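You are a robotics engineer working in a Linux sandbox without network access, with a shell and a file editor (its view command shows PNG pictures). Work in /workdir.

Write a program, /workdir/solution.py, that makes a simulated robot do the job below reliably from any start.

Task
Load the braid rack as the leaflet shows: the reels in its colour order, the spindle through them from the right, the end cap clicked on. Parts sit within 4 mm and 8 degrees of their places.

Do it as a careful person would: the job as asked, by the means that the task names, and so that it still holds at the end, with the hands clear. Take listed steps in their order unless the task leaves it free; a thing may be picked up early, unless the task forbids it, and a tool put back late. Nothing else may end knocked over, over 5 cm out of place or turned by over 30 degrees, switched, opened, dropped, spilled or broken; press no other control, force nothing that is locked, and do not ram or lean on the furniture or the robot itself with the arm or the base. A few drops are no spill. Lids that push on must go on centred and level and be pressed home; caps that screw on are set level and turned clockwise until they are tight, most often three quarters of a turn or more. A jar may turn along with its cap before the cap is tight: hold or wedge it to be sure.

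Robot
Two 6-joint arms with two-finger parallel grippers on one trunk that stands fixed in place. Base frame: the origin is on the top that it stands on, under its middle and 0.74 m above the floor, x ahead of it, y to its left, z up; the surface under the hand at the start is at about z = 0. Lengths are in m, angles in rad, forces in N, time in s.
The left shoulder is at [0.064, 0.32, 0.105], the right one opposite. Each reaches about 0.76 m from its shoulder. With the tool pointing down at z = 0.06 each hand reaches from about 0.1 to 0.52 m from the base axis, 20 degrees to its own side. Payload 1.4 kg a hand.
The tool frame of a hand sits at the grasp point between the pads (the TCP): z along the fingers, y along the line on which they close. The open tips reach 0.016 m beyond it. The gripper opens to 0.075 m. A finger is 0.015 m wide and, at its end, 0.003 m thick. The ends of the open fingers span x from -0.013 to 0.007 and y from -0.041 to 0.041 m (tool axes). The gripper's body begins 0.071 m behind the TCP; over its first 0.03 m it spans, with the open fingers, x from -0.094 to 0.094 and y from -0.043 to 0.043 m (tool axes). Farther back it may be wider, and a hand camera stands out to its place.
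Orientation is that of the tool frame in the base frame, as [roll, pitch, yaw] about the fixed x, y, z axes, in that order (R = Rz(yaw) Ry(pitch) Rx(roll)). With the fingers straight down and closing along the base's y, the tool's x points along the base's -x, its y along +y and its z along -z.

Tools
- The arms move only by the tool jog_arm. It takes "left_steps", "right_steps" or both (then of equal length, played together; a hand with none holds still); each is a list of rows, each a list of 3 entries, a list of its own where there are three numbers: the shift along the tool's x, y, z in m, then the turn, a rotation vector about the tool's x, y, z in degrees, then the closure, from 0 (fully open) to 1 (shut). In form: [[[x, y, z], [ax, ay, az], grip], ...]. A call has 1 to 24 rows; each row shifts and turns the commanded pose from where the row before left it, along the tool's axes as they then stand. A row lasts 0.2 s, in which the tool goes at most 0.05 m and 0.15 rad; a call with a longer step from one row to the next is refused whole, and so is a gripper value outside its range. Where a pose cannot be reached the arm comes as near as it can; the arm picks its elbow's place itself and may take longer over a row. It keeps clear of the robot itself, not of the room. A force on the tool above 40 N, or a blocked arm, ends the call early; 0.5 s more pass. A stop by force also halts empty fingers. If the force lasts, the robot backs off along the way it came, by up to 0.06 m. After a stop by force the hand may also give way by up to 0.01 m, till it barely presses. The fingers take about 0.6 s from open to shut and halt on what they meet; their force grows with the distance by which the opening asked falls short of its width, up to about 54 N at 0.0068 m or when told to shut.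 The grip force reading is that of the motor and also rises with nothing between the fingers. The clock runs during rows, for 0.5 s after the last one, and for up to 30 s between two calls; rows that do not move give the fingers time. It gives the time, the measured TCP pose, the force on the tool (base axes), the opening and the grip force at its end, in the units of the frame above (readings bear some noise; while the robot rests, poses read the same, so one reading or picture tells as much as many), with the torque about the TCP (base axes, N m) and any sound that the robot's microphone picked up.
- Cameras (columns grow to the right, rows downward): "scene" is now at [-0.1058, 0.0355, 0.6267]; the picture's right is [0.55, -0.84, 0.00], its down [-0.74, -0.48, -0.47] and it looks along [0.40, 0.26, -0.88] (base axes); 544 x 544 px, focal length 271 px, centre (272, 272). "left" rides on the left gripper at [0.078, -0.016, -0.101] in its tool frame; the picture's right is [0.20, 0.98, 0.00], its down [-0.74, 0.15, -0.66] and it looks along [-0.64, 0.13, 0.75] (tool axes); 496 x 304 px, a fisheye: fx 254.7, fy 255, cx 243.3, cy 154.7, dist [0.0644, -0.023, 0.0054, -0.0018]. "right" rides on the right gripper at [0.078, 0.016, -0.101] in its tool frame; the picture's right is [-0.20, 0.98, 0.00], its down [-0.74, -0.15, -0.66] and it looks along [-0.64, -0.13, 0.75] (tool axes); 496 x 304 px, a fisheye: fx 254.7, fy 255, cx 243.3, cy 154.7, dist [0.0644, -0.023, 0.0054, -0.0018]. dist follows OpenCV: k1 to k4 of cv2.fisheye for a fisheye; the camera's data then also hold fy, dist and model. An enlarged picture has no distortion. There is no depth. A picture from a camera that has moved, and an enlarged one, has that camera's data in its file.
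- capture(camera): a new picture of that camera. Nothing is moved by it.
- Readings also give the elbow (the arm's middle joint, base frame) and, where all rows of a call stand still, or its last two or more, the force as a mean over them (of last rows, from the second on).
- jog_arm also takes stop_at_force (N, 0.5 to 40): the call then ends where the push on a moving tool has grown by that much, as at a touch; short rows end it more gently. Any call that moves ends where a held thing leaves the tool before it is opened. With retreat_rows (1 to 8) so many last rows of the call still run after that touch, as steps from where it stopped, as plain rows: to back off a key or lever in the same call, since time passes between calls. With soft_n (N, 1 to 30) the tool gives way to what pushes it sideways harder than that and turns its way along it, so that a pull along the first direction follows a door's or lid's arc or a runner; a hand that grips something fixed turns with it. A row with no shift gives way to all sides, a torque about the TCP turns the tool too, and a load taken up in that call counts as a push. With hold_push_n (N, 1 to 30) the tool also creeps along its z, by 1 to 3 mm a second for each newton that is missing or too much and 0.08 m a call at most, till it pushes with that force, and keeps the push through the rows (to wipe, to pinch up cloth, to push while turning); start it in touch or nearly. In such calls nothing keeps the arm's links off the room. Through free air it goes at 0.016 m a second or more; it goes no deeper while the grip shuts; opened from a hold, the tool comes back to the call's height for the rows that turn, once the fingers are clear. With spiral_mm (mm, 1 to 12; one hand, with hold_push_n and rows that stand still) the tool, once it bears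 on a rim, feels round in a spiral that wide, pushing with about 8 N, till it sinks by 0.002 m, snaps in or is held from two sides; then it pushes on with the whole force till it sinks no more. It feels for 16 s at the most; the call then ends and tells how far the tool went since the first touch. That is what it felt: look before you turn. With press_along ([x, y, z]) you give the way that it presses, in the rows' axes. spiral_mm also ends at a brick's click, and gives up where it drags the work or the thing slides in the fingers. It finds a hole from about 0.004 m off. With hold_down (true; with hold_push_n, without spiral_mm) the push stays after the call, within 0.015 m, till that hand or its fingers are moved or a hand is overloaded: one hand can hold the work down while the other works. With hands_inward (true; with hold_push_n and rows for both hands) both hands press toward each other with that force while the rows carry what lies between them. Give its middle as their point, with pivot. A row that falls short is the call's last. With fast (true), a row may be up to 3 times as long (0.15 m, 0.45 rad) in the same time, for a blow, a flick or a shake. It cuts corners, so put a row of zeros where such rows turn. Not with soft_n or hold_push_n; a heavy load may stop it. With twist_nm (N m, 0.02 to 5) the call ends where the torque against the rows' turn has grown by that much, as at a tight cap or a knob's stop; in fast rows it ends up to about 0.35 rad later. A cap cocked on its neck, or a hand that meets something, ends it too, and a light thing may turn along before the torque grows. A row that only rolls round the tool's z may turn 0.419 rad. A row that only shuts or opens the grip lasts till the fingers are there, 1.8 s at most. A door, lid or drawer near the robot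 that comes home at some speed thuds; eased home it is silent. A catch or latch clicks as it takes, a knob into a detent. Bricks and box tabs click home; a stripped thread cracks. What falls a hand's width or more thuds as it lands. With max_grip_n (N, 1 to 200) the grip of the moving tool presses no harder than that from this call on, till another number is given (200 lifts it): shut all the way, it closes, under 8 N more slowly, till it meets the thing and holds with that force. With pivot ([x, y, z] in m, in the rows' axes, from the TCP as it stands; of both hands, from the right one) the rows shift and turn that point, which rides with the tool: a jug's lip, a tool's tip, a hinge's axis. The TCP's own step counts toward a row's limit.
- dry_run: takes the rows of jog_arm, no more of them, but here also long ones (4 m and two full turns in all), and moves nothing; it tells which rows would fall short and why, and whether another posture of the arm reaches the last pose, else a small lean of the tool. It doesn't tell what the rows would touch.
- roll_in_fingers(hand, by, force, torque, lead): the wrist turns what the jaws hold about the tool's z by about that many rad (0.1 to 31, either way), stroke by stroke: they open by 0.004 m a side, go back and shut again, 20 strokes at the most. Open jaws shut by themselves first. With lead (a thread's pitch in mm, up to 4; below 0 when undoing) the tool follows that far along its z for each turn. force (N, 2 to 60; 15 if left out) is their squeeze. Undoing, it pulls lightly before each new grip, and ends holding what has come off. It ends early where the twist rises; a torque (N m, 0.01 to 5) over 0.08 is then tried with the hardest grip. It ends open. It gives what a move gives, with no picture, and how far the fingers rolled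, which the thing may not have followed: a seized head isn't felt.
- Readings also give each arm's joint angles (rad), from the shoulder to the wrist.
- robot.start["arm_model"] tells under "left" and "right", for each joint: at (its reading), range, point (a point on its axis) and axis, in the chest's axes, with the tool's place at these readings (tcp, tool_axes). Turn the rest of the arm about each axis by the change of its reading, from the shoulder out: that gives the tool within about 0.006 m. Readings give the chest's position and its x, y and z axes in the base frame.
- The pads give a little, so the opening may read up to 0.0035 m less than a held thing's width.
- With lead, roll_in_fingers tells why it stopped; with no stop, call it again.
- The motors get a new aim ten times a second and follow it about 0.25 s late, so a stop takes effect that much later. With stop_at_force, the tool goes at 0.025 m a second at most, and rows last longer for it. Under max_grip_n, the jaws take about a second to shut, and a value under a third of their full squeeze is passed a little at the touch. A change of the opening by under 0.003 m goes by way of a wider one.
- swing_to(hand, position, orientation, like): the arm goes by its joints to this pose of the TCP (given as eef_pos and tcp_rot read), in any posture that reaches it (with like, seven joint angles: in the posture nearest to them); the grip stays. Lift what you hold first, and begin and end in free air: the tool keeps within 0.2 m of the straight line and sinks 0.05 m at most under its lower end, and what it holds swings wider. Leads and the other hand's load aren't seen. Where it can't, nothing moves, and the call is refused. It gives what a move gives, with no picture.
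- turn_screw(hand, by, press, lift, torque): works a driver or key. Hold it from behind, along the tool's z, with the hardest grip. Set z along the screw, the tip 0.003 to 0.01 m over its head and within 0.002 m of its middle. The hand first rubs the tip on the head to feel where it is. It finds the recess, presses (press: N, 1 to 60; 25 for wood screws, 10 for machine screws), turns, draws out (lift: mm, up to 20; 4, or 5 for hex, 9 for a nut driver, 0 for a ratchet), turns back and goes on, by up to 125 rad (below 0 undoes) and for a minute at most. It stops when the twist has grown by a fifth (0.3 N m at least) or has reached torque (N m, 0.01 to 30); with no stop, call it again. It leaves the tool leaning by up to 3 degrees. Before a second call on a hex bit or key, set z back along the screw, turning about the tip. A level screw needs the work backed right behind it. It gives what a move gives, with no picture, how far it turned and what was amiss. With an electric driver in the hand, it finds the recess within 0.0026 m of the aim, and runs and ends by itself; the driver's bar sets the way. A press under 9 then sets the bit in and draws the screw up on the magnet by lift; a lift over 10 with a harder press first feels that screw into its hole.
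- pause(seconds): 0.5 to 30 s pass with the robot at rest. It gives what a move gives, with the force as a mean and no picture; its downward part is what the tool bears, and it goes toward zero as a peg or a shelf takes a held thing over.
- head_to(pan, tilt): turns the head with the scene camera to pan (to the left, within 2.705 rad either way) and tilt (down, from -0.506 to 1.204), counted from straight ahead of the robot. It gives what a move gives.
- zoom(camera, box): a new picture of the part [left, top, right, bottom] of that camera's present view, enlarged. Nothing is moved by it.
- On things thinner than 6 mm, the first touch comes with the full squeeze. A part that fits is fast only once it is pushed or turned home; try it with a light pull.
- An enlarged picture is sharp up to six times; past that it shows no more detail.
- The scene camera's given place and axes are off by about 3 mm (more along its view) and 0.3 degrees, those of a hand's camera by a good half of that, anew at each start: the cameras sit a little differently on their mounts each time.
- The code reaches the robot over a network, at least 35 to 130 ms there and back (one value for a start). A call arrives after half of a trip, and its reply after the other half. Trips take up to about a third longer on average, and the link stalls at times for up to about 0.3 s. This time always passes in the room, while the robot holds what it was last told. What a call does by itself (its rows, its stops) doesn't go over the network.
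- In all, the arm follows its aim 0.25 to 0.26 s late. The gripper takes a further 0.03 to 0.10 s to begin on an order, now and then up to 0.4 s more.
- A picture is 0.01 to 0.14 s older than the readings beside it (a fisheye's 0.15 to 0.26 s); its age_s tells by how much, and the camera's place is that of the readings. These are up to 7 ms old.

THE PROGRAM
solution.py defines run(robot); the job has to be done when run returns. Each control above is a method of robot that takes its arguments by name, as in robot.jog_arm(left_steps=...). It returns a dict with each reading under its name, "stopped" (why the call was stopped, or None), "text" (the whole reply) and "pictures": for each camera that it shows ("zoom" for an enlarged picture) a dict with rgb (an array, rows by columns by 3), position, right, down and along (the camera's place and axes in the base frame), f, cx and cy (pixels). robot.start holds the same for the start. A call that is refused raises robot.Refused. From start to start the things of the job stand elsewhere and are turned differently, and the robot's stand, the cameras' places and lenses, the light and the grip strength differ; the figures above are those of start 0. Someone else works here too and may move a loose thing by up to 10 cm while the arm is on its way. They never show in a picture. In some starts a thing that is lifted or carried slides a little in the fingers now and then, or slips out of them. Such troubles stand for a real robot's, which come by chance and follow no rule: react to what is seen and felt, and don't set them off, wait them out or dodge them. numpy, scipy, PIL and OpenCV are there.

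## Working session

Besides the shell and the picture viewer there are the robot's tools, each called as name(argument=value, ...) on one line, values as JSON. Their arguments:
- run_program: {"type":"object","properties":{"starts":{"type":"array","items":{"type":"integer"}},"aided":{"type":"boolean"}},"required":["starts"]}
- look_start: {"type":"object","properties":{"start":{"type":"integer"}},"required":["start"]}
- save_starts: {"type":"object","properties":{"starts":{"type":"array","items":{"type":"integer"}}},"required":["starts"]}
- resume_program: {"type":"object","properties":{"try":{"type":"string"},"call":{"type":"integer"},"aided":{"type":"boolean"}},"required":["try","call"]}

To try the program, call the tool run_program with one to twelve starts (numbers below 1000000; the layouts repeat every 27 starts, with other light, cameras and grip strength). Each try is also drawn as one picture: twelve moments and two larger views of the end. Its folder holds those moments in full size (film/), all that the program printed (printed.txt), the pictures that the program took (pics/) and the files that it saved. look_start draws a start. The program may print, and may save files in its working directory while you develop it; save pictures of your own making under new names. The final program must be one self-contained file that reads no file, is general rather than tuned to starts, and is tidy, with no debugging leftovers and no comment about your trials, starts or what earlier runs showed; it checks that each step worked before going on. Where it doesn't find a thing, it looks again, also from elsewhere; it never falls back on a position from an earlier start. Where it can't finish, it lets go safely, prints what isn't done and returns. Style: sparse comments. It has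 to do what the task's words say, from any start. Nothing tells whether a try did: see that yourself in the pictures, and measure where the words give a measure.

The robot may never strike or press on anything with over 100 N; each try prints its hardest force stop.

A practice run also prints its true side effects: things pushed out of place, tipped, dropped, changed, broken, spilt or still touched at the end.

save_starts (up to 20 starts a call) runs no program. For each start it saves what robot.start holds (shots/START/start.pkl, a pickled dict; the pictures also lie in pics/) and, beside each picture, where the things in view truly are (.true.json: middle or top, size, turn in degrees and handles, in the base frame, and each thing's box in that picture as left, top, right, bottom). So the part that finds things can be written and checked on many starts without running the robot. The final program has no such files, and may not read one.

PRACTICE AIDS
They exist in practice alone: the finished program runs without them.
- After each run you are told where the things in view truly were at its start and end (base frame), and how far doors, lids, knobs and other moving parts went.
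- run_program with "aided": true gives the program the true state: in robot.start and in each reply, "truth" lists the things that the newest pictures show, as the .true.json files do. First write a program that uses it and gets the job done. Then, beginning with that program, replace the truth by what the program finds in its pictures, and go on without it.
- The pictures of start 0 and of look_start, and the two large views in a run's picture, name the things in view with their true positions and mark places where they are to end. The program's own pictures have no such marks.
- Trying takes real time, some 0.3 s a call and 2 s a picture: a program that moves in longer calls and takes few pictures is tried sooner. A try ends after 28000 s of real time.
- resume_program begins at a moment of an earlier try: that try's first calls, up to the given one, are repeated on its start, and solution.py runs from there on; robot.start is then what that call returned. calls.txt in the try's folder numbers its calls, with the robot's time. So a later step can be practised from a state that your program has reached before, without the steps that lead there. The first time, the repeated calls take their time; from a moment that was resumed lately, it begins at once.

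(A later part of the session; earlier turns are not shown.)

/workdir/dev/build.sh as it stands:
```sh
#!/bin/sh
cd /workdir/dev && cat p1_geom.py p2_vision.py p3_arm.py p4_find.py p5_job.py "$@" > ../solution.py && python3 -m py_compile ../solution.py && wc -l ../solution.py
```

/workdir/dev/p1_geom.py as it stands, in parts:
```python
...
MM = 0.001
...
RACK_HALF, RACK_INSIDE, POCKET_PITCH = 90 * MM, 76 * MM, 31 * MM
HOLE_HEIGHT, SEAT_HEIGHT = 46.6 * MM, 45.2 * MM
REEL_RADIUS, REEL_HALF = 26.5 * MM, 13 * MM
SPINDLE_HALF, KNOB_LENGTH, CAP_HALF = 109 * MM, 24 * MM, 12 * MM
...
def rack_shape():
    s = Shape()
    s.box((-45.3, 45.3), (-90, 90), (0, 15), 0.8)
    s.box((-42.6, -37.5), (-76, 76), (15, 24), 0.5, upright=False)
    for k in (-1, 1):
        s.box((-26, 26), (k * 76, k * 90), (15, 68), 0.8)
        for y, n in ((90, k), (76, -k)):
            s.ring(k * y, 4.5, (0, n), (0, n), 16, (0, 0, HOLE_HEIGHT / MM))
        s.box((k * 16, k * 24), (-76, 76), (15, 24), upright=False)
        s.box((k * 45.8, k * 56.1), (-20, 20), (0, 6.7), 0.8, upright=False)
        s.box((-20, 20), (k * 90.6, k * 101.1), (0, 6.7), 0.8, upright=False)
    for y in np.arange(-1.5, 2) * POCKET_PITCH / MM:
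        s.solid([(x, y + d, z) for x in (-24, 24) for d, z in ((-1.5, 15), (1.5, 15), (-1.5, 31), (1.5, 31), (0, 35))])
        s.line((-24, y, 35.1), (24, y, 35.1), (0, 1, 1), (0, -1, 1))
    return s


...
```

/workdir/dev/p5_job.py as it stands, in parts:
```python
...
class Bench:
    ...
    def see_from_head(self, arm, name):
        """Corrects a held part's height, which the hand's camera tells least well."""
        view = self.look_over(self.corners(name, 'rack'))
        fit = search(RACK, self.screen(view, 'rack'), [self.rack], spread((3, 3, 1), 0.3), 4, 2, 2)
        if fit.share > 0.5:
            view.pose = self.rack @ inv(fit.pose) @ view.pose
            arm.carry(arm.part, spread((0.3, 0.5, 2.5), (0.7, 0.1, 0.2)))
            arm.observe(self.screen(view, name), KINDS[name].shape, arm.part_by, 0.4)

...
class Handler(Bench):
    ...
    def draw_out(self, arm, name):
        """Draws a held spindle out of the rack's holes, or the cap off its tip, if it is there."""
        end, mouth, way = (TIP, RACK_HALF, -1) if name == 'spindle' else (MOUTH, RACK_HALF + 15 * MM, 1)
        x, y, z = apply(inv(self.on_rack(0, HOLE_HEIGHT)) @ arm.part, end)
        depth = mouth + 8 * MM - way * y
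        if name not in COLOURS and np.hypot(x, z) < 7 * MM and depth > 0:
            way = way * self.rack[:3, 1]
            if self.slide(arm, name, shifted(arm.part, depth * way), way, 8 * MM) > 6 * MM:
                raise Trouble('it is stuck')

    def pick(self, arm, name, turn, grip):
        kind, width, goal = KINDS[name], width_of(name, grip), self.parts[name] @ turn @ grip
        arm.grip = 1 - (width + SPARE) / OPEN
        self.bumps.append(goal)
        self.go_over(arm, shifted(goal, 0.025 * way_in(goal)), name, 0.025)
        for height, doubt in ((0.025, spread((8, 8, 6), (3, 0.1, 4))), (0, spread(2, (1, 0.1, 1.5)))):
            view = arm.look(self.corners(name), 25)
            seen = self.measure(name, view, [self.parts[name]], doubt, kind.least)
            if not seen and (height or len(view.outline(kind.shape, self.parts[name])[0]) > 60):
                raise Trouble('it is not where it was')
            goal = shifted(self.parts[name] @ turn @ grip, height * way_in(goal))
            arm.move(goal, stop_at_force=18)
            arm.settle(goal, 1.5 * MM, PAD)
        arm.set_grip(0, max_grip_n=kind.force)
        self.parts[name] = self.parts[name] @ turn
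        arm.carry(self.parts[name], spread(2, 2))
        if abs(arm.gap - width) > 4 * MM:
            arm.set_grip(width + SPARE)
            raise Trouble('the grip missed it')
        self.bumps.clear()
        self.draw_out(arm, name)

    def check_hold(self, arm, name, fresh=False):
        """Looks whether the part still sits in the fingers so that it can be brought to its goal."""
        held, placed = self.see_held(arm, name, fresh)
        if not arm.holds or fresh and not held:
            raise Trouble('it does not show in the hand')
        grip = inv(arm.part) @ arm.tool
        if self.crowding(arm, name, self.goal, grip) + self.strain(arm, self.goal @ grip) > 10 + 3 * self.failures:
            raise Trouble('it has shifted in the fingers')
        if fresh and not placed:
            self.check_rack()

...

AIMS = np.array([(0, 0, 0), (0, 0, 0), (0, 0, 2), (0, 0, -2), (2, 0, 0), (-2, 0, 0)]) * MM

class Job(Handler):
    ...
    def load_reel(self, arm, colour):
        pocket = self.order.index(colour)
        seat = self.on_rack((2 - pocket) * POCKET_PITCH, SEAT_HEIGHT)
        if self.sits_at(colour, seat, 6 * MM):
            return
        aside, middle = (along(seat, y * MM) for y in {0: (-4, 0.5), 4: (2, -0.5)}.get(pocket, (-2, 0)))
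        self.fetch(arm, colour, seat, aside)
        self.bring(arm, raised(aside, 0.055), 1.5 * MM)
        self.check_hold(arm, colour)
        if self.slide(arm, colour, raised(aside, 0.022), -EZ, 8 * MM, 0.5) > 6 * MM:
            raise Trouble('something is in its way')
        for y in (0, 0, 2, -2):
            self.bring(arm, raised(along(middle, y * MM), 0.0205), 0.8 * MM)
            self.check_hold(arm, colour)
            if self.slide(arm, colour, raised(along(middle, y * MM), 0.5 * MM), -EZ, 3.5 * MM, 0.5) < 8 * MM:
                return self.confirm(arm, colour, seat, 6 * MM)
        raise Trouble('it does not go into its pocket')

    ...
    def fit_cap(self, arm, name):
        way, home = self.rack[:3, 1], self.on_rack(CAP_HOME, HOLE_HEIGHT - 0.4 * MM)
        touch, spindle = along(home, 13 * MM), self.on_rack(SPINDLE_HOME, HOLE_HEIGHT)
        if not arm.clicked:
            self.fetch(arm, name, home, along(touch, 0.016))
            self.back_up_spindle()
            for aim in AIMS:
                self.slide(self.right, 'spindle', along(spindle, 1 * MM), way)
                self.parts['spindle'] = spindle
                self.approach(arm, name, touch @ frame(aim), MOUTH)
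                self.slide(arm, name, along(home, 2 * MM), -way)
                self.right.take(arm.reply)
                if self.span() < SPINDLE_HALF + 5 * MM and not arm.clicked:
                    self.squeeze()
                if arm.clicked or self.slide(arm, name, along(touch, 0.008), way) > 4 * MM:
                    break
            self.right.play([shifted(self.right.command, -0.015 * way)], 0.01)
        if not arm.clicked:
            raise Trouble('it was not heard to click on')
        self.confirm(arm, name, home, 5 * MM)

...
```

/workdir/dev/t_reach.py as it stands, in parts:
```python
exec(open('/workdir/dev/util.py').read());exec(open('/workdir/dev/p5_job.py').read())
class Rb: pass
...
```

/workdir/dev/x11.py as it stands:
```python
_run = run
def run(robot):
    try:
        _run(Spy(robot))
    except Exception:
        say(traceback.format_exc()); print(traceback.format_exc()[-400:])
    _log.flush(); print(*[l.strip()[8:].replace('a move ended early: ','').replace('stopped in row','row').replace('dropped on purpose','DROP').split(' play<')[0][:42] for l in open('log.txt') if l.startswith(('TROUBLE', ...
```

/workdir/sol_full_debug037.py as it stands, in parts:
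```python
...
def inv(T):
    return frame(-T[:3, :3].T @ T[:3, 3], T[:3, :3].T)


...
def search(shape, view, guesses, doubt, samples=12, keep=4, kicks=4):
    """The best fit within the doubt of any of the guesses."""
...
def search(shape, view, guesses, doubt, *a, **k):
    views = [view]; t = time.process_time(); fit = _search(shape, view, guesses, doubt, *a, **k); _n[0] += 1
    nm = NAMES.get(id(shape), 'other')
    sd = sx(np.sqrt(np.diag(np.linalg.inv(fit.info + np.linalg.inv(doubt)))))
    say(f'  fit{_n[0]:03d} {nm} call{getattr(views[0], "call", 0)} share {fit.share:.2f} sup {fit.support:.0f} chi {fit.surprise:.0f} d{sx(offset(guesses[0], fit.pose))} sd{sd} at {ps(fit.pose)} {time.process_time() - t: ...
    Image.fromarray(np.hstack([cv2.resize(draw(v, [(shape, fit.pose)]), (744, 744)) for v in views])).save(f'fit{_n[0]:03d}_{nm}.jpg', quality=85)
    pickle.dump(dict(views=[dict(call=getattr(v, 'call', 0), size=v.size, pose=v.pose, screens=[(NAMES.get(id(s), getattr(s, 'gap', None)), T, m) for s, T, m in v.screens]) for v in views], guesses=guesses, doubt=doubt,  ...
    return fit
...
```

```bash
cd /workdir; tail -12 runs/038_start200/log.txt | cut -c1-220; python3 -c "
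import numpy as np
rng=np.random.default_rng(0)
for k in range(12): a=rng.normal(size=3)*(2,0,2)
print(a)
import pickle,sys
sys.path.insert(0,'.')
print(pickle.load(open('runs/037_start200/ck_cap.pkl','rb'))['job']['parts']['rack'].round(4))"; dev/sg.sh 037_start200 432 496 'fit|HOLD'
```

```text
  fit130 rack call465 share 0.73 sup 283 chi 0 d[-0.1  0.1  0.   0.   0.   0. ] sd[0.4 0.3 0.6 0.1 0.2 0.1] at [259.  248.9  15.8] ax[-0.1  0.2] 1.0s see_from_head<approach
  fit131 cap call465 share 0.65 sup 38 chi 1 d[ 0.4 -0.5  0.9  0.  -0.  -0. ] sd[0.4 0.4 0.7 0.6 0.3 0.3] at [257.7 383.5  63.5] ax[-0.4  0.1] 0.6s observe<see_from_head<approach
466 t721.7 l nudge<approach tcp[259.8 382.6  77. ] lag[ 1.9 -0.6  0.5][-0.3 -0.4  0.3] F[-1.3 -1.   0. ] gap 22.5 gf 55.4  
467 t722.8 l nudge<approach tcp[260.8 382.2  76.8] lag[ 2.  -0.2  1. ][-0.2 -0.4  0.3] F[-1.4 -1.2 -0.5] gap 22.5 gf 55.7  
  fit132 cap call468 share 0.71 sup 60 chi 0 d[-0.1  0.2 -0.5 -0.   0.  -0. ] sd[0.2 0.3 0.7 0.6 0.2 0.8] at [260.  382.3  62.5] ax[-1.2  0. ] 0.6s observe<see_held<check_hold<check_hold
  fit133 rack call468 share 0.72 sup 53 chi 0 d[-0.4 -0.2 -0.2  0.   0.1 -0. ] sd[0.3 0.2 0.4 0.2 0.2 0.2] at [258.8 248.7  15.6] ax[-0.1  0.2] 0.5s observe<see_rack<see_held<check_hold
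  HOLD cap 0.6deg [ 0.8 -1.2  1.4] cost 0.7 0.0
  fit134 rack call469 share 0.74 sup 285 chi 0 d[-0.2  0.1  0.1  0.   0.   0. ] sd[0.3 0.3 0.6 0.1 0.2 0.1] at [259.  248.9  15.8] ax[-0.1  0.2] 0.8s see_from_head<approach
  fit135 cap call469 share 0.66 sup 39 chi 1 d[ 0.4 -0.5  1.   0.1 -0.  -0. ] sd[0.4 0.4 0.7 0.6 0.3 0.3] at [260.7 381.9  63.7] ax[-1.2  0.1] 0.5s observe<see_from_head<approach
470 t726.7 l _run_code<_run_module_as_main tcp[261.5 381.6  76.9] lag[-0.3  0.7  0.1][-0.  -0.1  0.2] F[1.3 1.3 0.4] gap 22.5 gf 54.9  
471 t727.7 l _run_code<_run_module_as_main tcp[260.3 377.2  76.6] lag[0.8 0.1 0.3][ 0.1 -0.2  0.5] F[1.7 2.2 0.6] gap 22.5 gf 54.8  
472 t728.9 l _run_code<_run_module_as_main tcp[259.6 371.4  76.5] lag[1.4 0.9 0.4][ 0.1 -0.4  0.5] F[ 1.8  1.6 -0.4] gap 22.5 gf 54.6  
[1.08169117 0.         0.71074542]
[[ 1.      0.0015 -0.0031  0.2592]
 [-0.0015  1.     -0.003   0.2489]
 [ 0.0031  0.003   1.      0.0157]
 [ 0.      0.      0.      1.    ]]
437:fit168 cap call297 share 0.72 sup 80 d[-2.5 1.3 0.6 0.3 -0 -0.5] at [148 451.6 34.9] ax[-0.1 0.8]
438:fit169 cap call297 share 0.62 sup 69 d[0.2 -0.3 1.1 -0.1 -0 -0.2] at [148.1 451.3 36] ax[-0.2 0.7]
443:fit170 cap call301 share 0.65 sup 71 d[-0.1 0.1 0.6 -0.1 -0 0.4] at [148.1 451.4 36.5] ax[0.1 0.6]
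449:306 l travel<go_over<fetch<fit_cap tcp[255.7 379.6 130.4] lag[3.3 1.2 0.1] F[-0.3 -0.7 -0.7] gap 22.7
450:fit171 cap call307 share 0.70 sup 59 d[0.3 0.6 -1.7 0.3 -0 -0.3] at [255.3 379.7 116.2] ax[-1.2 0.9]
451:fit172 rack call307 share 0.71 sup 69 d[-3.8 2.8 -0.4 0.6 0.3 -0.1] at [255.4 251.7 15.4] ax[-0.2 0.8]
452:HOLD cap 0.4deg [0.3 -1 1.4] cost 0.3 0.0
453:308 r set_grip<back_up_spindle<fit_cap tcp[258.8 -372.6 137.1] lag[-1.7 -0.9 1] F[0.4 -0.4 0.4] gap 0.1
455:310 r travel<go_over<back_up_spindle<fit_cap tcp[259.8 93.4 154.9] lag[0 3.8 0.6] F[-1.7 -2.6 -1.8] gap 0.1
456:fit173 rack call311 share 0.75 sup 230 d[3.2 -1.1 -1.8 -0.1 0.3 -0.4] at [262.4 247.7 13.9] ax[-0.4 0.1]
457:312 r move<bring<back_up_spindle<fit_cap tcp[258.8 97 90.9] lag[-0.6 1.8 -1.3] F[0.5 -0.4 0.7] gap 0.1
461:fit174 rack call315 share 0.75 sup 197 d[-0.8 0.6 0.2 0 -0.1 0.1] at [258.4 249.4 16] ax[0 0.2]
462:316 r move<bring<back_up_spindle<fit_cap tcp[259.2 96.7 66.5] lag[0.2 1.4 -1.9] F[-0.2 -0.7 1.5] gap 0.1
465:318 r slide<fit_cap tcp[259.9 102.6 63.6] lag[-0.8 1.6 -0.3] F[-0.7 -1.6 0.6] gap 0.1
466:319 r slide<fit_cap tcp[259 108.5 63.3] lag[-0.1 0.9 0] F[-0.6 -2 0] gap 0.1
467:320 r slide<fit_cap tcp[259.3 114.4 64.1] lag[-0.5 0 -0.7] F[-1 -2.5 -0.4] gap 0.1
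468:321 r slide<fit_cap tcp[259.3 120.6 64.5] lag[-1.1 -0.7 -0.9] F[-1.7 -1.9 -0.1] gap 0.1
469:322 l move<bring<approach<fit_cap tcp[258.5 378.9 77.7] lag[1 1.5 -1] F[-0.1 0.9 1.1] gap 22.7
472:fit175 cap call324 share 0.70 sup 59 d[-0.1 0.2 -0.4 0.1 0 -0.1] at [259.1 382.1 62.5] ax[0 0.6]
473:fit176 rack call324 share 0.72 sup 53 d[-1 0.2 -0.2 -0 -0.1 -0] at [258.2 249.1 15.5] ax[-0.1 0.2]
474:HOLD cap 0.5deg [0.4 -1.2 1.8] cost 0.6 0.0
475:325 l slide<approach<fit_cap tcp[259 373.5 75.5] lag[1.8 -1.3 0.5] F[1.8 0.3 -0.3] gap 22.7
476:326 l slide<approach<fit_cap tcp[258.9 368.5 75.8] lag[2 -1.1 0.5] F[1.1 1.5 0.4] gap 22.7
477:fit177 cap call327 share 0.65 sup 53 d[-0.1 0.2 -0.3 0.1 0 -0.1] at [258.3 368.8 60.9] ax[-0.3 0.6]
478:fit178 rack call327 share 0.73 sup 51 d[-0.7 -0.9 -0.1 -0 -0 -0.3] at [258.4 248 15.6] ax[-0.4 0.2]
479:HOLD cap 0.6deg [0.5 -1.4 2.1] cost 0.8 0.0
480:fit179 cap call328 share 0.65 sup 53 d[-0 0.1 -0.2 0.1 0 -0.1] at [258.5 369.7 60.9] ax[-0.2 0.7]
481:fit180 rack call328 share 0.74 sup 55 d[-0.1 0.1 -0 0 -0.1 -0.1] at [259.1 248.9 15.7] ax[-0.2 0.2]
482:HOLD cap 0.7deg [0.5 -1.4 2.3] cost 0.9 0.0
483:fit181 rack call329 share 0.75 sup 262 d[-0.3 -0 0.2 0 0 -0] at [258.9 248.9 15.9] ax[-0.1 0.2]
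484:fit182 cap call329 share 0.37 sup 17 d[0.1 0.1 1.9 0 -0 -0] at [258.5 369.8 62.7] ax[-0.1 0.7]
485:330 l nudge<approach<fit_cap tcp[259.4 369.4 77.2] lag[2.1 -1.2 0.6] F[0.2 0.1 -0.5] gap 22.7
486:fit183 cap call331 share 0.67 sup 55 d[-0.1 0.1 -0.2 0.1 0 -0.1] at [258.8 370 61.9] ax[-0 0.9]
487:fit184 rack call331 share 0.73 sup 57 d[0.2 0.3 0.1 0 -0.1 -0.1] at [259.4 249.1 15.8] ax[-0.1 0.2]
488:HOLD cap 0.8deg [0.6 -1.6 2.5] cost 1.1 0.0
489:fit185 rack call332 share 0.76 sup 265 d[-0.3 0 0.2 0 0.1 -0] at [258.9 248.9 15.9] ax[-0.1 0.2]
490:fit186 cap call332 share 0.34 sup 15 d[-0 0.2 1.5 0.1 -0 -0] at [258.7 369.9 63.2] ax[-0 0.9]
491:333 l nudge<approach<fit_cap tcp[259.6 368.7 77.7] lag[2.1 -0.8 0.5] F[-0.2 0.6 0] gap 22.7
492:fit187 cap call334 share 0.65 sup 52 d[-0 0 -0.1 0 0 -0] at [259.1 369.3 62.3] ax[-0.2 1]
493:fit188 rack call334 share 0.74 sup 53 d[-0.1 -0.2 -0.1 0 -0 -0.1] at [259.1 248.6 15.7] ax[-0.2 0.2]
494:HOLD cap 0.9deg [0.6 -1.6 2.6] cost 1.1 0.0
495:fit189 rack call335 share 0.76 sup 265 d[-0.3 0 0.3 0 0 -0] at [258.9 248.9 16] ax[-0.1 0.2]
496:fit190 cap call335 share 0.32 sup 14 d[-0 0.1 1 0 -0 -0] at [259.1 369.6 63.3] ax[-0.2 1]
```

```bash
cd /workdir; f() { grep -E '^[0-9]+ t' $1 | sed -E 's/ t[0-9.]+ ([lr]) / \1 /; s/<[a-z_<]*//; s/\]\[[^]]*\] F/] F/; s/ gap.*//; s/  +/ /g'; }; for s in 13 201; do echo == $s; awk '/checkpoint cap/{p=1} p' runs/037_start$s/log.txt > /tmp/l.txt; grep -E 'slide<fit_cap|nudge' /tmp/l.txt | grep ' l ' > /tmp/l2.txt; f /tmp/l2.txt; done; for s in 5 8 12 13 17 18 101 102 103 108 200 201; do echo -n "$s head cap:"; grep -E 'fit[0-9]+ cap .*see_from_head' runs/037_start$s/log.txt | sed -E 's/.*share ([0-9.]+).* d\[ *[-0-9.]+ +[-0-9.]+ +([-0-9.]+).*/ \1:\2/' | head -6| tr -d '\n'; echo -n "  | spindle:";  grep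 -E 'fit[0-9]+ spindle .*see_from_head' runs/037_start$s/log.txt | sed -E 's/.*share ([0-9.]+).* d\[ *[-0-9.]+ +[-0-9.]+ +([-0-9.]+).*/ \1:\2/' | head -6| tr -d '\n'; echo; done
```

```text
== 13
378 l nudge tcp[257.1 370. 71.4] lag[1.7 0.8 0.4] F[-0.7 0.3 -0.9]
379 l nudge tcp[257.8 370.5 73.1] lag[ 1. 0.2 -0.5] F[ 1.2 1.4 -0.3]
382 l slide tcp[257.7 367.1 72.7] lag[ 0.9 -1.9 -0.4] F[0.2 2.6 1. ]
383 l slide tcp[259.6 365. 72.1] lag[-0.6 -5.8 0.5] F[-0.3 4.2 1.1]
384 l slide tcp[260.6 364. 70.8] lag[-1.7 -9.9 1.7] F[-0.4 6.7 2.5]
385 l slide tcp[260.4 366.9 70.4] lag[-1.1 -4.8 1.6] F[-1.5 0.2 -1.1]
386 l slide tcp[260.2 367.8 71.8] lag[-0.5 -0.6 0.3] F[-0.6 -0.3 -0.5]
387 l slide tcp[260.5 371.8 71.9] lag[-0.7 0.4 0.4] F[-1.2 -0.8 -0.3]
388 l slide tcp[260.5 375.4 72.4] lag[-0.7 0. -0.1] F[-1.3 -1. -1.2]
396 l nudge tcp[257.1 372.8 71.8] lag[-0.4 0.3 -0.6] F[-1.8 -0.4 -1.2]
399 l slide tcp[256.9 368.6 71.8] lag[-0.4 -0.3 -0.7] F[ 1.2 2. -0.4]
400 l slide tcp[257.3 364.3 70.6] lag[-0.8 -2.4 0.9] F[ 1.4 1.8 -0.5]
401 l slide tcp[257.2 359.3 70.6] lag[-0.9 -2.5 0.8] F[ 0.6 1.8 -1.4]
402 l slide tcp[257.1 354.8 70.5] lag[-1.1 -2.6 0.8] F[ 1.3 3.2 -0.8]
== 201
372 l nudge tcp[260.2 367.8 65.5] lag[ 2.8 -0.1 0.7] F[ 1.2 0.9 -0.2]
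375 l slide tcp[261.3 365.4 64.6] lag[ 2.1 -3.2 1.5] F[0.3 2.9 1. ]
376 l slide tcp[263. 364.2 64.5] lag[ 0.7 -7.4 1.8] F[-0.4 4.5 1. ]
377 l slide tcp[263.3 363.3 62.6] lag[ 0.4 -11.5 3.7] F[0.3 6. 2.3]
378 l slide tcp[261.2 364.2 63.4] lag[ 2.6 -2.9 2.4] F[-1.7 -0.7 -3.2]
379 l slide tcp[262.4 367.3 64.2] lag[ 1.8 -1.1 1.6] F[-1.1 -1. 0.1]
380 l slide tcp[262.5 371.6 64. ] lag[ 1.7 -0.4 1.8] F[-1. -1.3 -0.9]
389 l nudge tcp[259.7 367.4 64.7] lag[ 1.5 -0.4 0.7] F[-0.7 -0.2 -0.8]
390 l nudge tcp[259.4 367.4 62.6] lag[ 2.4 -0.3 1.7] F[-1.6 -0.6 -0.6]
393 l slide tcp[261. 364. 63.2] lag[ 0.9 -1.9 1.5] F[ 1.3 2. -0.7]
394 l slide tcp[261.2 360. 63.4] lag[ 1. -3.3 1.5] F[-1. 0.4 -2. ]
395 l slide tcp[262.4 356.5 63.2] lag[ 0.4 -4.7 1.7] F[ 0.7 1.9 -1.2]
396 l slide tcp[262. 354.4 63.4] lag[ 0.7 -5.1 1.5] F[-0.9 1.9 -1.3]
397 l slide tcp[262.1 355. 63.2] lag[ 0.8 -4. 1.7] F[ 0.3 1. -1. ]
5 head cap: 0.58:1.4 0.54:0.5  | spindle: 0.77:-0.1 0.74:0.1 0.76:0.4
8 head cap: 0.50:-0.3  | spindle: 0.78:-0. 0.76:-0.2 0.76:0.5 0.77:0.8 0.74:0.9 0.80:0.6
12 head cap: 0.48:1.1  | spindle: 0.78:0.9 0.76:0.4 0.75:0.6
13 head cap: 0.22:-0.4 0.26:-0.2 0.48:1. 0.37:1.9  | spindle: 0.69:2.3 0.70:-0.5
17 head cap: 0.53:0.6  | spindle: 0.75:0.4 0.73:0.2 0.79:1.5 0.78:-0.4 0.76:0.2
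18 head cap: 0.65:1.7 0.63:1.  | spindle: 0.75:0.5 0.76:0.1 0.75:0.3
101 head cap: 0.57:0.9 0.61:0.5  | spindle: 0.74:0.8 0.73:0.5 0.74:0.2
102 head cap: 0.47:1.6 0.46:0.8  | spindle: 0.78:0.5 0.77:0.8
103 head cap: 0.59:0.4 0.61:0.4  | spindle: 0.75:0.4 0.75:0.1 0.74:-0.4 0.77:-0.2 0.77:0.2 0.77:0.3
108 head cap: 0.60:1.2  | spindle: 0.75:0.2 0.76:0. 0.73:0.3
200 head cap: 0.37:1.9 0.34:1.5 0.32:1. 0.38:2.4 0.32:0.5 0.38:2.2  | spindle: 0.77:0.4 0.78:-0.3 0.77:0.3
201 head cap: 0.35:1.3 0.31:0.4 0.49:2.5 0.66:1.8  | spindle: 0.75:1.2 0.79:-0.1 0.79:0.6
```

```bash
cd /workdir; python3 - <<'P'
import re,pickle,numpy as np
out=[]
for s in (5,8,12,13,17,18,101,102,103,108,200,201):
    d=f'runs/037_start{s}'; L=open(d+'/log.txt').read().split('checkpoint cap')[1].split('\n')
    rack=pickle.load(open(d+'/ck_cap.pkl','rb'))['job']['parts']['rack']
    f=[l for l in L if re.match(r'  fit\d+ cap',l)]
    P=[np.array(re.search(r' at \[([^]]*)\]',l).group(1).split(),float) for l in f]
    loc=lambda p:(np.linalg.inv(rack)@np.r_[p/1e3,1])[:3]*1e3
    first=[l for l in f if 'see_held' in l][0]
    dz=[float(re.search(r' d\[([^]]*)\]',l).group(1).split()[2]) for l in f if 'see_held' in l]
    print(s,loc(P[2]).round(1),'final',loc(P[-1]).round(1),'held dz',dz[:6]); out.append(np.r_[loc(P[2]),loc(P[-1])])
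print(np.mean(out,0).round(1),np.std(out,0).round(1))
P
```

```text
5 [-107.   201.1   23.5] final [1.000e-01 1.031e+02 4.530e+01] held dz [-0.6, -0.2, -0.2, -0.1, -0.6]
8 [-107.   194.5   19.9] final [  0.5 103.2  45.2] held dz [-1.1, -0.3, -0.2, -0.2]
12 [-106.2  202.5   21.7] final [  0.5 103.2  45.2] held dz [-0.5, -0.3, -0.2, -0.2]
13 [-110.4  198.6   19.5] final [  1.  102.9  45.4] held dz [-0.8, -0.4, -0.9, -0.0, -0.1, -0.0]
17 [-107.4  200.1   21.6] final [  1.  103.2  45.5] held dz [-1.0, -0.4, -0.3, -0.2]
18 [-107.9  202.5   21.9] final [  0.9 103.1  45.3] held dz [-0.6, -0.3, -0.2, -0.2, -0.7]
101 [-106.8  197.6   20.8] final [  1.1 103.3  45.3] held dz [-0.4, -0.3, -0.2, -0.1, -0.4]
102 [-110.   199.4   21. ] final [  1.1 103.3  45.2] held dz [-0.8, -0.3, -0.2, -0.1, -0.8]
103 [-109.7  203.    21.3] final [  1.2 103.3  45.2] held dz [-0.5, -0.3, -0.2, -0.1, -0.2]
108 [-105.7  197.3   21.3] final [-1.000e-01  1.031e+02  4.520e+01] held dz [-0.7, -0.3, -0.2, -0.1]
200 [-111.3  202.4   20.5] final [  0.  102.7  45.5] held dz [-1.7, -0.4, -0.3, -0.2, -0.2, -0.1]
201 [-107.3  201.6   20.8] final [  0.4 102.9  45.5] held dz [-1.0, -0.4, -0.3, -0.2, -0.1, 0.0]
[-108.1  200.    21.1    0.6  103.1   45.3] [1.7 2.5 1.  0.4 0.2 0.1]
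```

```bash
cd /workdir; f() { grep -E '^[0-9]+ t' $1 | sed -E 's/ t[0-9.]+ ([lr]) / \1 /; s/<[a-z_<]*//; s/\]\[[^]]*\] F/] F/; s/ gap.*//; s/  +/ /g'; }; for s in 8 17 103; do echo == $s; awk '/checkpoint spindle/{p=1} /checkpoint cap/{p=0} p' runs/037_start$s/log.txt > /tmp/l.txt; grep -E 'slide<thread|nudge' /tmp/l.txt > /tmp/l2.txt; f /tmp/l2.txt | head -19; done
```

```text
== 8
268 r nudge tcp[264.9 -54.6 61. ] lag[2. 2.1 1.2] F[-2. -0.6 -1.6]
269 r nudge tcp[265.1 -54.9 60.7] lag[2.2 2.1 0.8] F[-0.1 -0.6 0.6]
272 r nudge tcp[263.7 -54. 60.2] lag[2.8 2.2 1. ] F[-0.2 0.3 -0.4]
273 r nudge tcp[264.4 -53.9 60.7] lag[3.1 2.2 0.8] F[-1.4 -1. -0.7]
276 r nudge tcp[265.9 -54.4 59.1] lag[2.1 2.6 1.7] F[-1.4 -0.9 -1.9]
277 r nudge tcp[265.7 -54.2 59.3] lag[1.5 2.3 2. ] F[-0.2 -0.4 -1. ]
278 r slide tcp[265.7 -49.2 60.6] lag[1.8 2. 0.7] F[-0.7 -1.6 -2.4]
279 r slide tcp[265.2 -46.1 59.7] lag[2. 5.1 1.9] F[-0.4 -3.7 -0.3]
280 r slide tcp[263.6 -46. 57.6] lag[3.7 9.9 4.1] F[-0.5 -5.1 -0.4]
281 r slide tcp[264.4 -47.8 57.8] lag[2.1 5.7 3.6] F[ 1.5 0.3 -0.3]
291 r nudge tcp[263.3 -52.7 58.6] lag[1.8 2.5 1.2] F[ 0.2 -0.7 0.8]
292 r nudge tcp[263.3 -51.7 57.6] lag[2.4 1.2 1.2] F[-0.7 -1.3 -1.4]
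295 r nudge tcp[264.4 -50.5 58.2] lag[ 1.4 0.5 -0.4] F[-1. -0.6 -1.2]
296 r nudge tcp[263.7 -51. 55.6] lag[1.7 0.9 0.8] F[-1.9 -1.5 -1.8]
299 r nudge tcp[264.2 -50.8 55.6] lag[1.4 0.7 1.5] F[-0.9 -0.3 -1.3]
300 r nudge tcp[263.9 -51.6 55.8] lag[1.6 1.5 1.9] F[0.9 2.4 0. ]
301 r slide tcp[263.8 -47.5 56.6] lag[2.1 2.1 1.2] F[-0.4 -2.1 -0.8]
302 r slide tcp[263.4 -42.6 56.4] lag[2.4 2.3 1.3] F[-0.5 -1.4 -0.2]
303 r slide tcp[263.3 -38.1 56.7] lag[2.4 2.3 1. ] F[-1.1 -1.3 -1.3]
== 17
310 r nudge tcp[261.8 -63.5 66. ] lag[1.1 4. 0.9] F[-0.2 -0.1 0. ]
311 r nudge tcp[262.7 -62.2 64.4] lag[0.5 3.1 1.3] F[-1.1 -1.3 -1.4]
314 r slide tcp[260.5 -58.3 64.4] lag[2.9 3.9 1.5] F[-0.5 -1.2 -1.5]
315 r slide tcp[259.6 -55. 64. ] lag[3.5 7.2 2.2] F[-1.9 -3.9 -0.9]
316 r slide tcp[258. -54.6 62.4] lag[ 5.1 11.9 3.6] F[-1.3 -6. -1.1]
317 r slide tcp[260.8 -56.9 62.9] lag[2.1 6.2 2.9] F[ 1.5 1.7 -1.1]
325 r nudge tcp[263.2 -63.6 61.6] lag[-0.2 0.1 0.4] F[-1.8 -0.4 -1. ]
326 r nudge tcp[263.1 -63.7 61.2] lag[-0. 0.2 -0.8] F[ 0.2 -0.2 0.3]
329 r nudge tcp[262.7 -63.7 59.4] lag[0.8 0.2 0.4] F[-2.6 -0.6 -2. ]
330 r nudge tcp[264.2 -64.1 60.2] lag[0.1 0.7 0.5] F[-1.8 -0.6 -1.9]
333 r slide tcp[263.1 -59.8 59.6] lag[1.1 0.9 1. ] F[-1.5 -1.5 -1.7]
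334 r slide tcp[262.7 -55.4 60.3] lag[1. 2. 0.5] F[-1.9 -1.3 -1.3]
335 r slide tcp[261.6 -50.2 59.6] lag[1.7 2. 1.3] F[-1.4 -1.7 -1.1]
336 r slide tcp[262. -47.2 59.9] lag[1.2 2.5 1. ] F[-0.9 -1. -1.3]
337 r slide tcp[260.2 -37.2 62.1] lag[1.8 2.4 1.2] F[-1.2 -1.3 -1.4]
338 r slide tcp[259.9 -27. 63.9] lag[1.9 2.3 0.7] F[-1.3 -2.2 -0.2]
340 r slide tcp[262.4 -16.1 64.5] lag[0.5 1.3 0.5] F[-1.1 -1.6 -1.3]
341 r slide tcp[260.8 -6.1 64.8] lag[1.1 1.5 0.4] F[-1. -1.7 0.4]
342 r slide tcp[259.4 3.3 64.2] lag[2. 1.9 1.1] F[-1.5 -2.4 -1.8]
== 103
297 r nudge tcp[257.2 -57.5 67. ] lag[1.3 2.5 0.8] F[-0.8 0. -1. ]
298 r nudge tcp[256.8 -57.2 67.1] lag[2.1 2.1 0.2] F[-0.4 -0.5 -0.6]
301 r nudge tcp[256.4 -57. 67. ] lag[ 2.5 1.8 -0.1] F[-0.2 -0.7 0.6]
304 r slide tcp[255.3 -52.8 65. ] lag[3.1 3.2 2. ] F[-1.2 -0.8 -0.8]
305 r slide tcp[255.3 -49.8 64.1] lag[3.3 5.6 3. ] F[-0.6 -4.8 -1.2]
306 r slide tcp[254.4 -49.2 63.3] lag[ 4.4 10.4 3.9] F[-2.1 -5.9 0. ]
307 r slide tcp[257.4 -50. 63.9] lag[0.8 4.1 3.1] F[ 0.7 2.7 -1.4]
315 r nudge tcp[257.8 -59.6 63.9] lag[1.3 0.4 0. ] F[-0.7 -0.7 -1.2]
316 r nudge tcp[260.1 -59.8 63. ] lag[1.1 0.7 0.2] F[-1.5 -1.2 -1.2]
319 r nudge tcp[260.1 -60.3 62. ] lag[1.1 1.3 0.7] F[-2. -0.9 -0.7]
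322 r slide tcp[259.2 -55.1 61.8] lag[2.1 1.3 1. ] F[-1.4 -1.2 -0.5]
323 r slide tcp[257.5 -50.3 62.2] lag[3.4 1.8 0.7] F[-1.9 -1. -1.2]
324 r slide tcp[257.1 -45.6 62. ] lag[3.1 1.6 0.8] F[-1.2 -2.5 -1.5]
325 r slide tcp[257.1 -42.6 61.4] lag[3.1 1.9 1.4] F[-1.4 -1.1 -0.4]
326 r slide tcp[257.2 -32.6 64. ] lag[2.9 2. 1.8] F[-1.6 -0.9 -1.3]
327 r slide tcp[257.2 -21.7 66.3] lag[2.6 1.2 1.1] F[-1.1 -1.8 -1.3]
329 r slide tcp[258.1 -13.2 66.6] lag[2.5 2.2 1.2] F[-1.4 -1.8 -2.6]
330 r slide tcp[258.3 -0.7 67.5] lag[1.8 0.2 0.8] F[-1.8 -2.5 -1.2]
331 r slide tcp[258. 8.8 67.2] lag[1.6 0.8 1.3] F[-1.9 -1.8 -0.4]
```

```bash
cd /workdir; python3 - <<'P'
def edit(f,*pairs):
    s=open(f).read()
    for a,b in pairs:
        assert a in s,a
        s=s.replace(a,b)
    open(f,'w').write(s)
edit('dev/p1_geom.py',("HOLE_HEIGHT, SEAT_HEIGHT = 46.6 * MM, 45.2 * MM\nREEL_RADIUS, REEL_HALF = 26.5 * MM, 13 * MM","AXIS_HEIGHT, REEL_RADIUS, REEL_HALF = 45.3 * MM, 26.5 * MM, 13 * MM"),("(0, 0, HOLE_HEIGHT / MM)","(0, 0, 46.6)"))
edit('dev/p5_job.py',("HOLE_HEIGHT - 0.4 * MM","AXIS_HEIGHT"),("HOLE_HEIGHT","AXIS_HEIGHT"),("SEAT_HEIGHT","AXIS_HEIGHT"),
 ("(0, 0, 0), (0, 0, 0), (0, 0, 2), (0, 0, -2),","(0, 0, 0), (0, 0, 0), (0, 0, -2), (0, 0, 2),"),
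 ("KINDS[name].shape, arm.part_by, 0.4)","KINDS[name].shape, arm.part_by, 0.3)"),
 ("> 10 + 3 * self.failures","> 17 + 3 * self.failures"),
 ("[self.parts[name]], doubt, kind.least)","[self.parts[name]], doubt, kind.least * (1 if height else 0.8))"))
P
dev/build.sh p9_debug.py x11.py; grep -n "AXIS_HEIGHT" solution.py | cut -c1-140
```

```text
1549 ../solution.py
188:AXIS_HEIGHT, REEL_RADIUS, REEL_HALF = 45.3 * MM, 26.5 * MM, 13 * MM
1157:        x, y, z = apply(inv(self.on_rack(0, AXIS_HEIGHT)) @ arm.part, end)
1268:        seat = self.on_rack((2 - pocket) * POCKET_PITCH, AXIS_HEIGHT)
1303:        way, through = self.rack[:3, 1], self.on_rack(SPINDLE_HOME - 5 * MM, AXIS_HEIGHT)
1306:        entry, hole = self.on_rack(-RACK_HALF - SPINDLE_HALF, AXIS_HEIGHT), self.on_rack(-RACK_INSIDE, AXIS_HEIGHT)
1326:        behind = self.on_rack(SPINDLE_HOME - 0.022, AXIS_HEIGHT)
1353:        way, home = self.rack[:3, 1], self.on_rack(CAP_HOME, AXIS_HEIGHT)
1354:        touch, spindle = along(home, 13 * MM), self.on_rack(SPINDLE_HOME, AXIS_HEIGHT)
```

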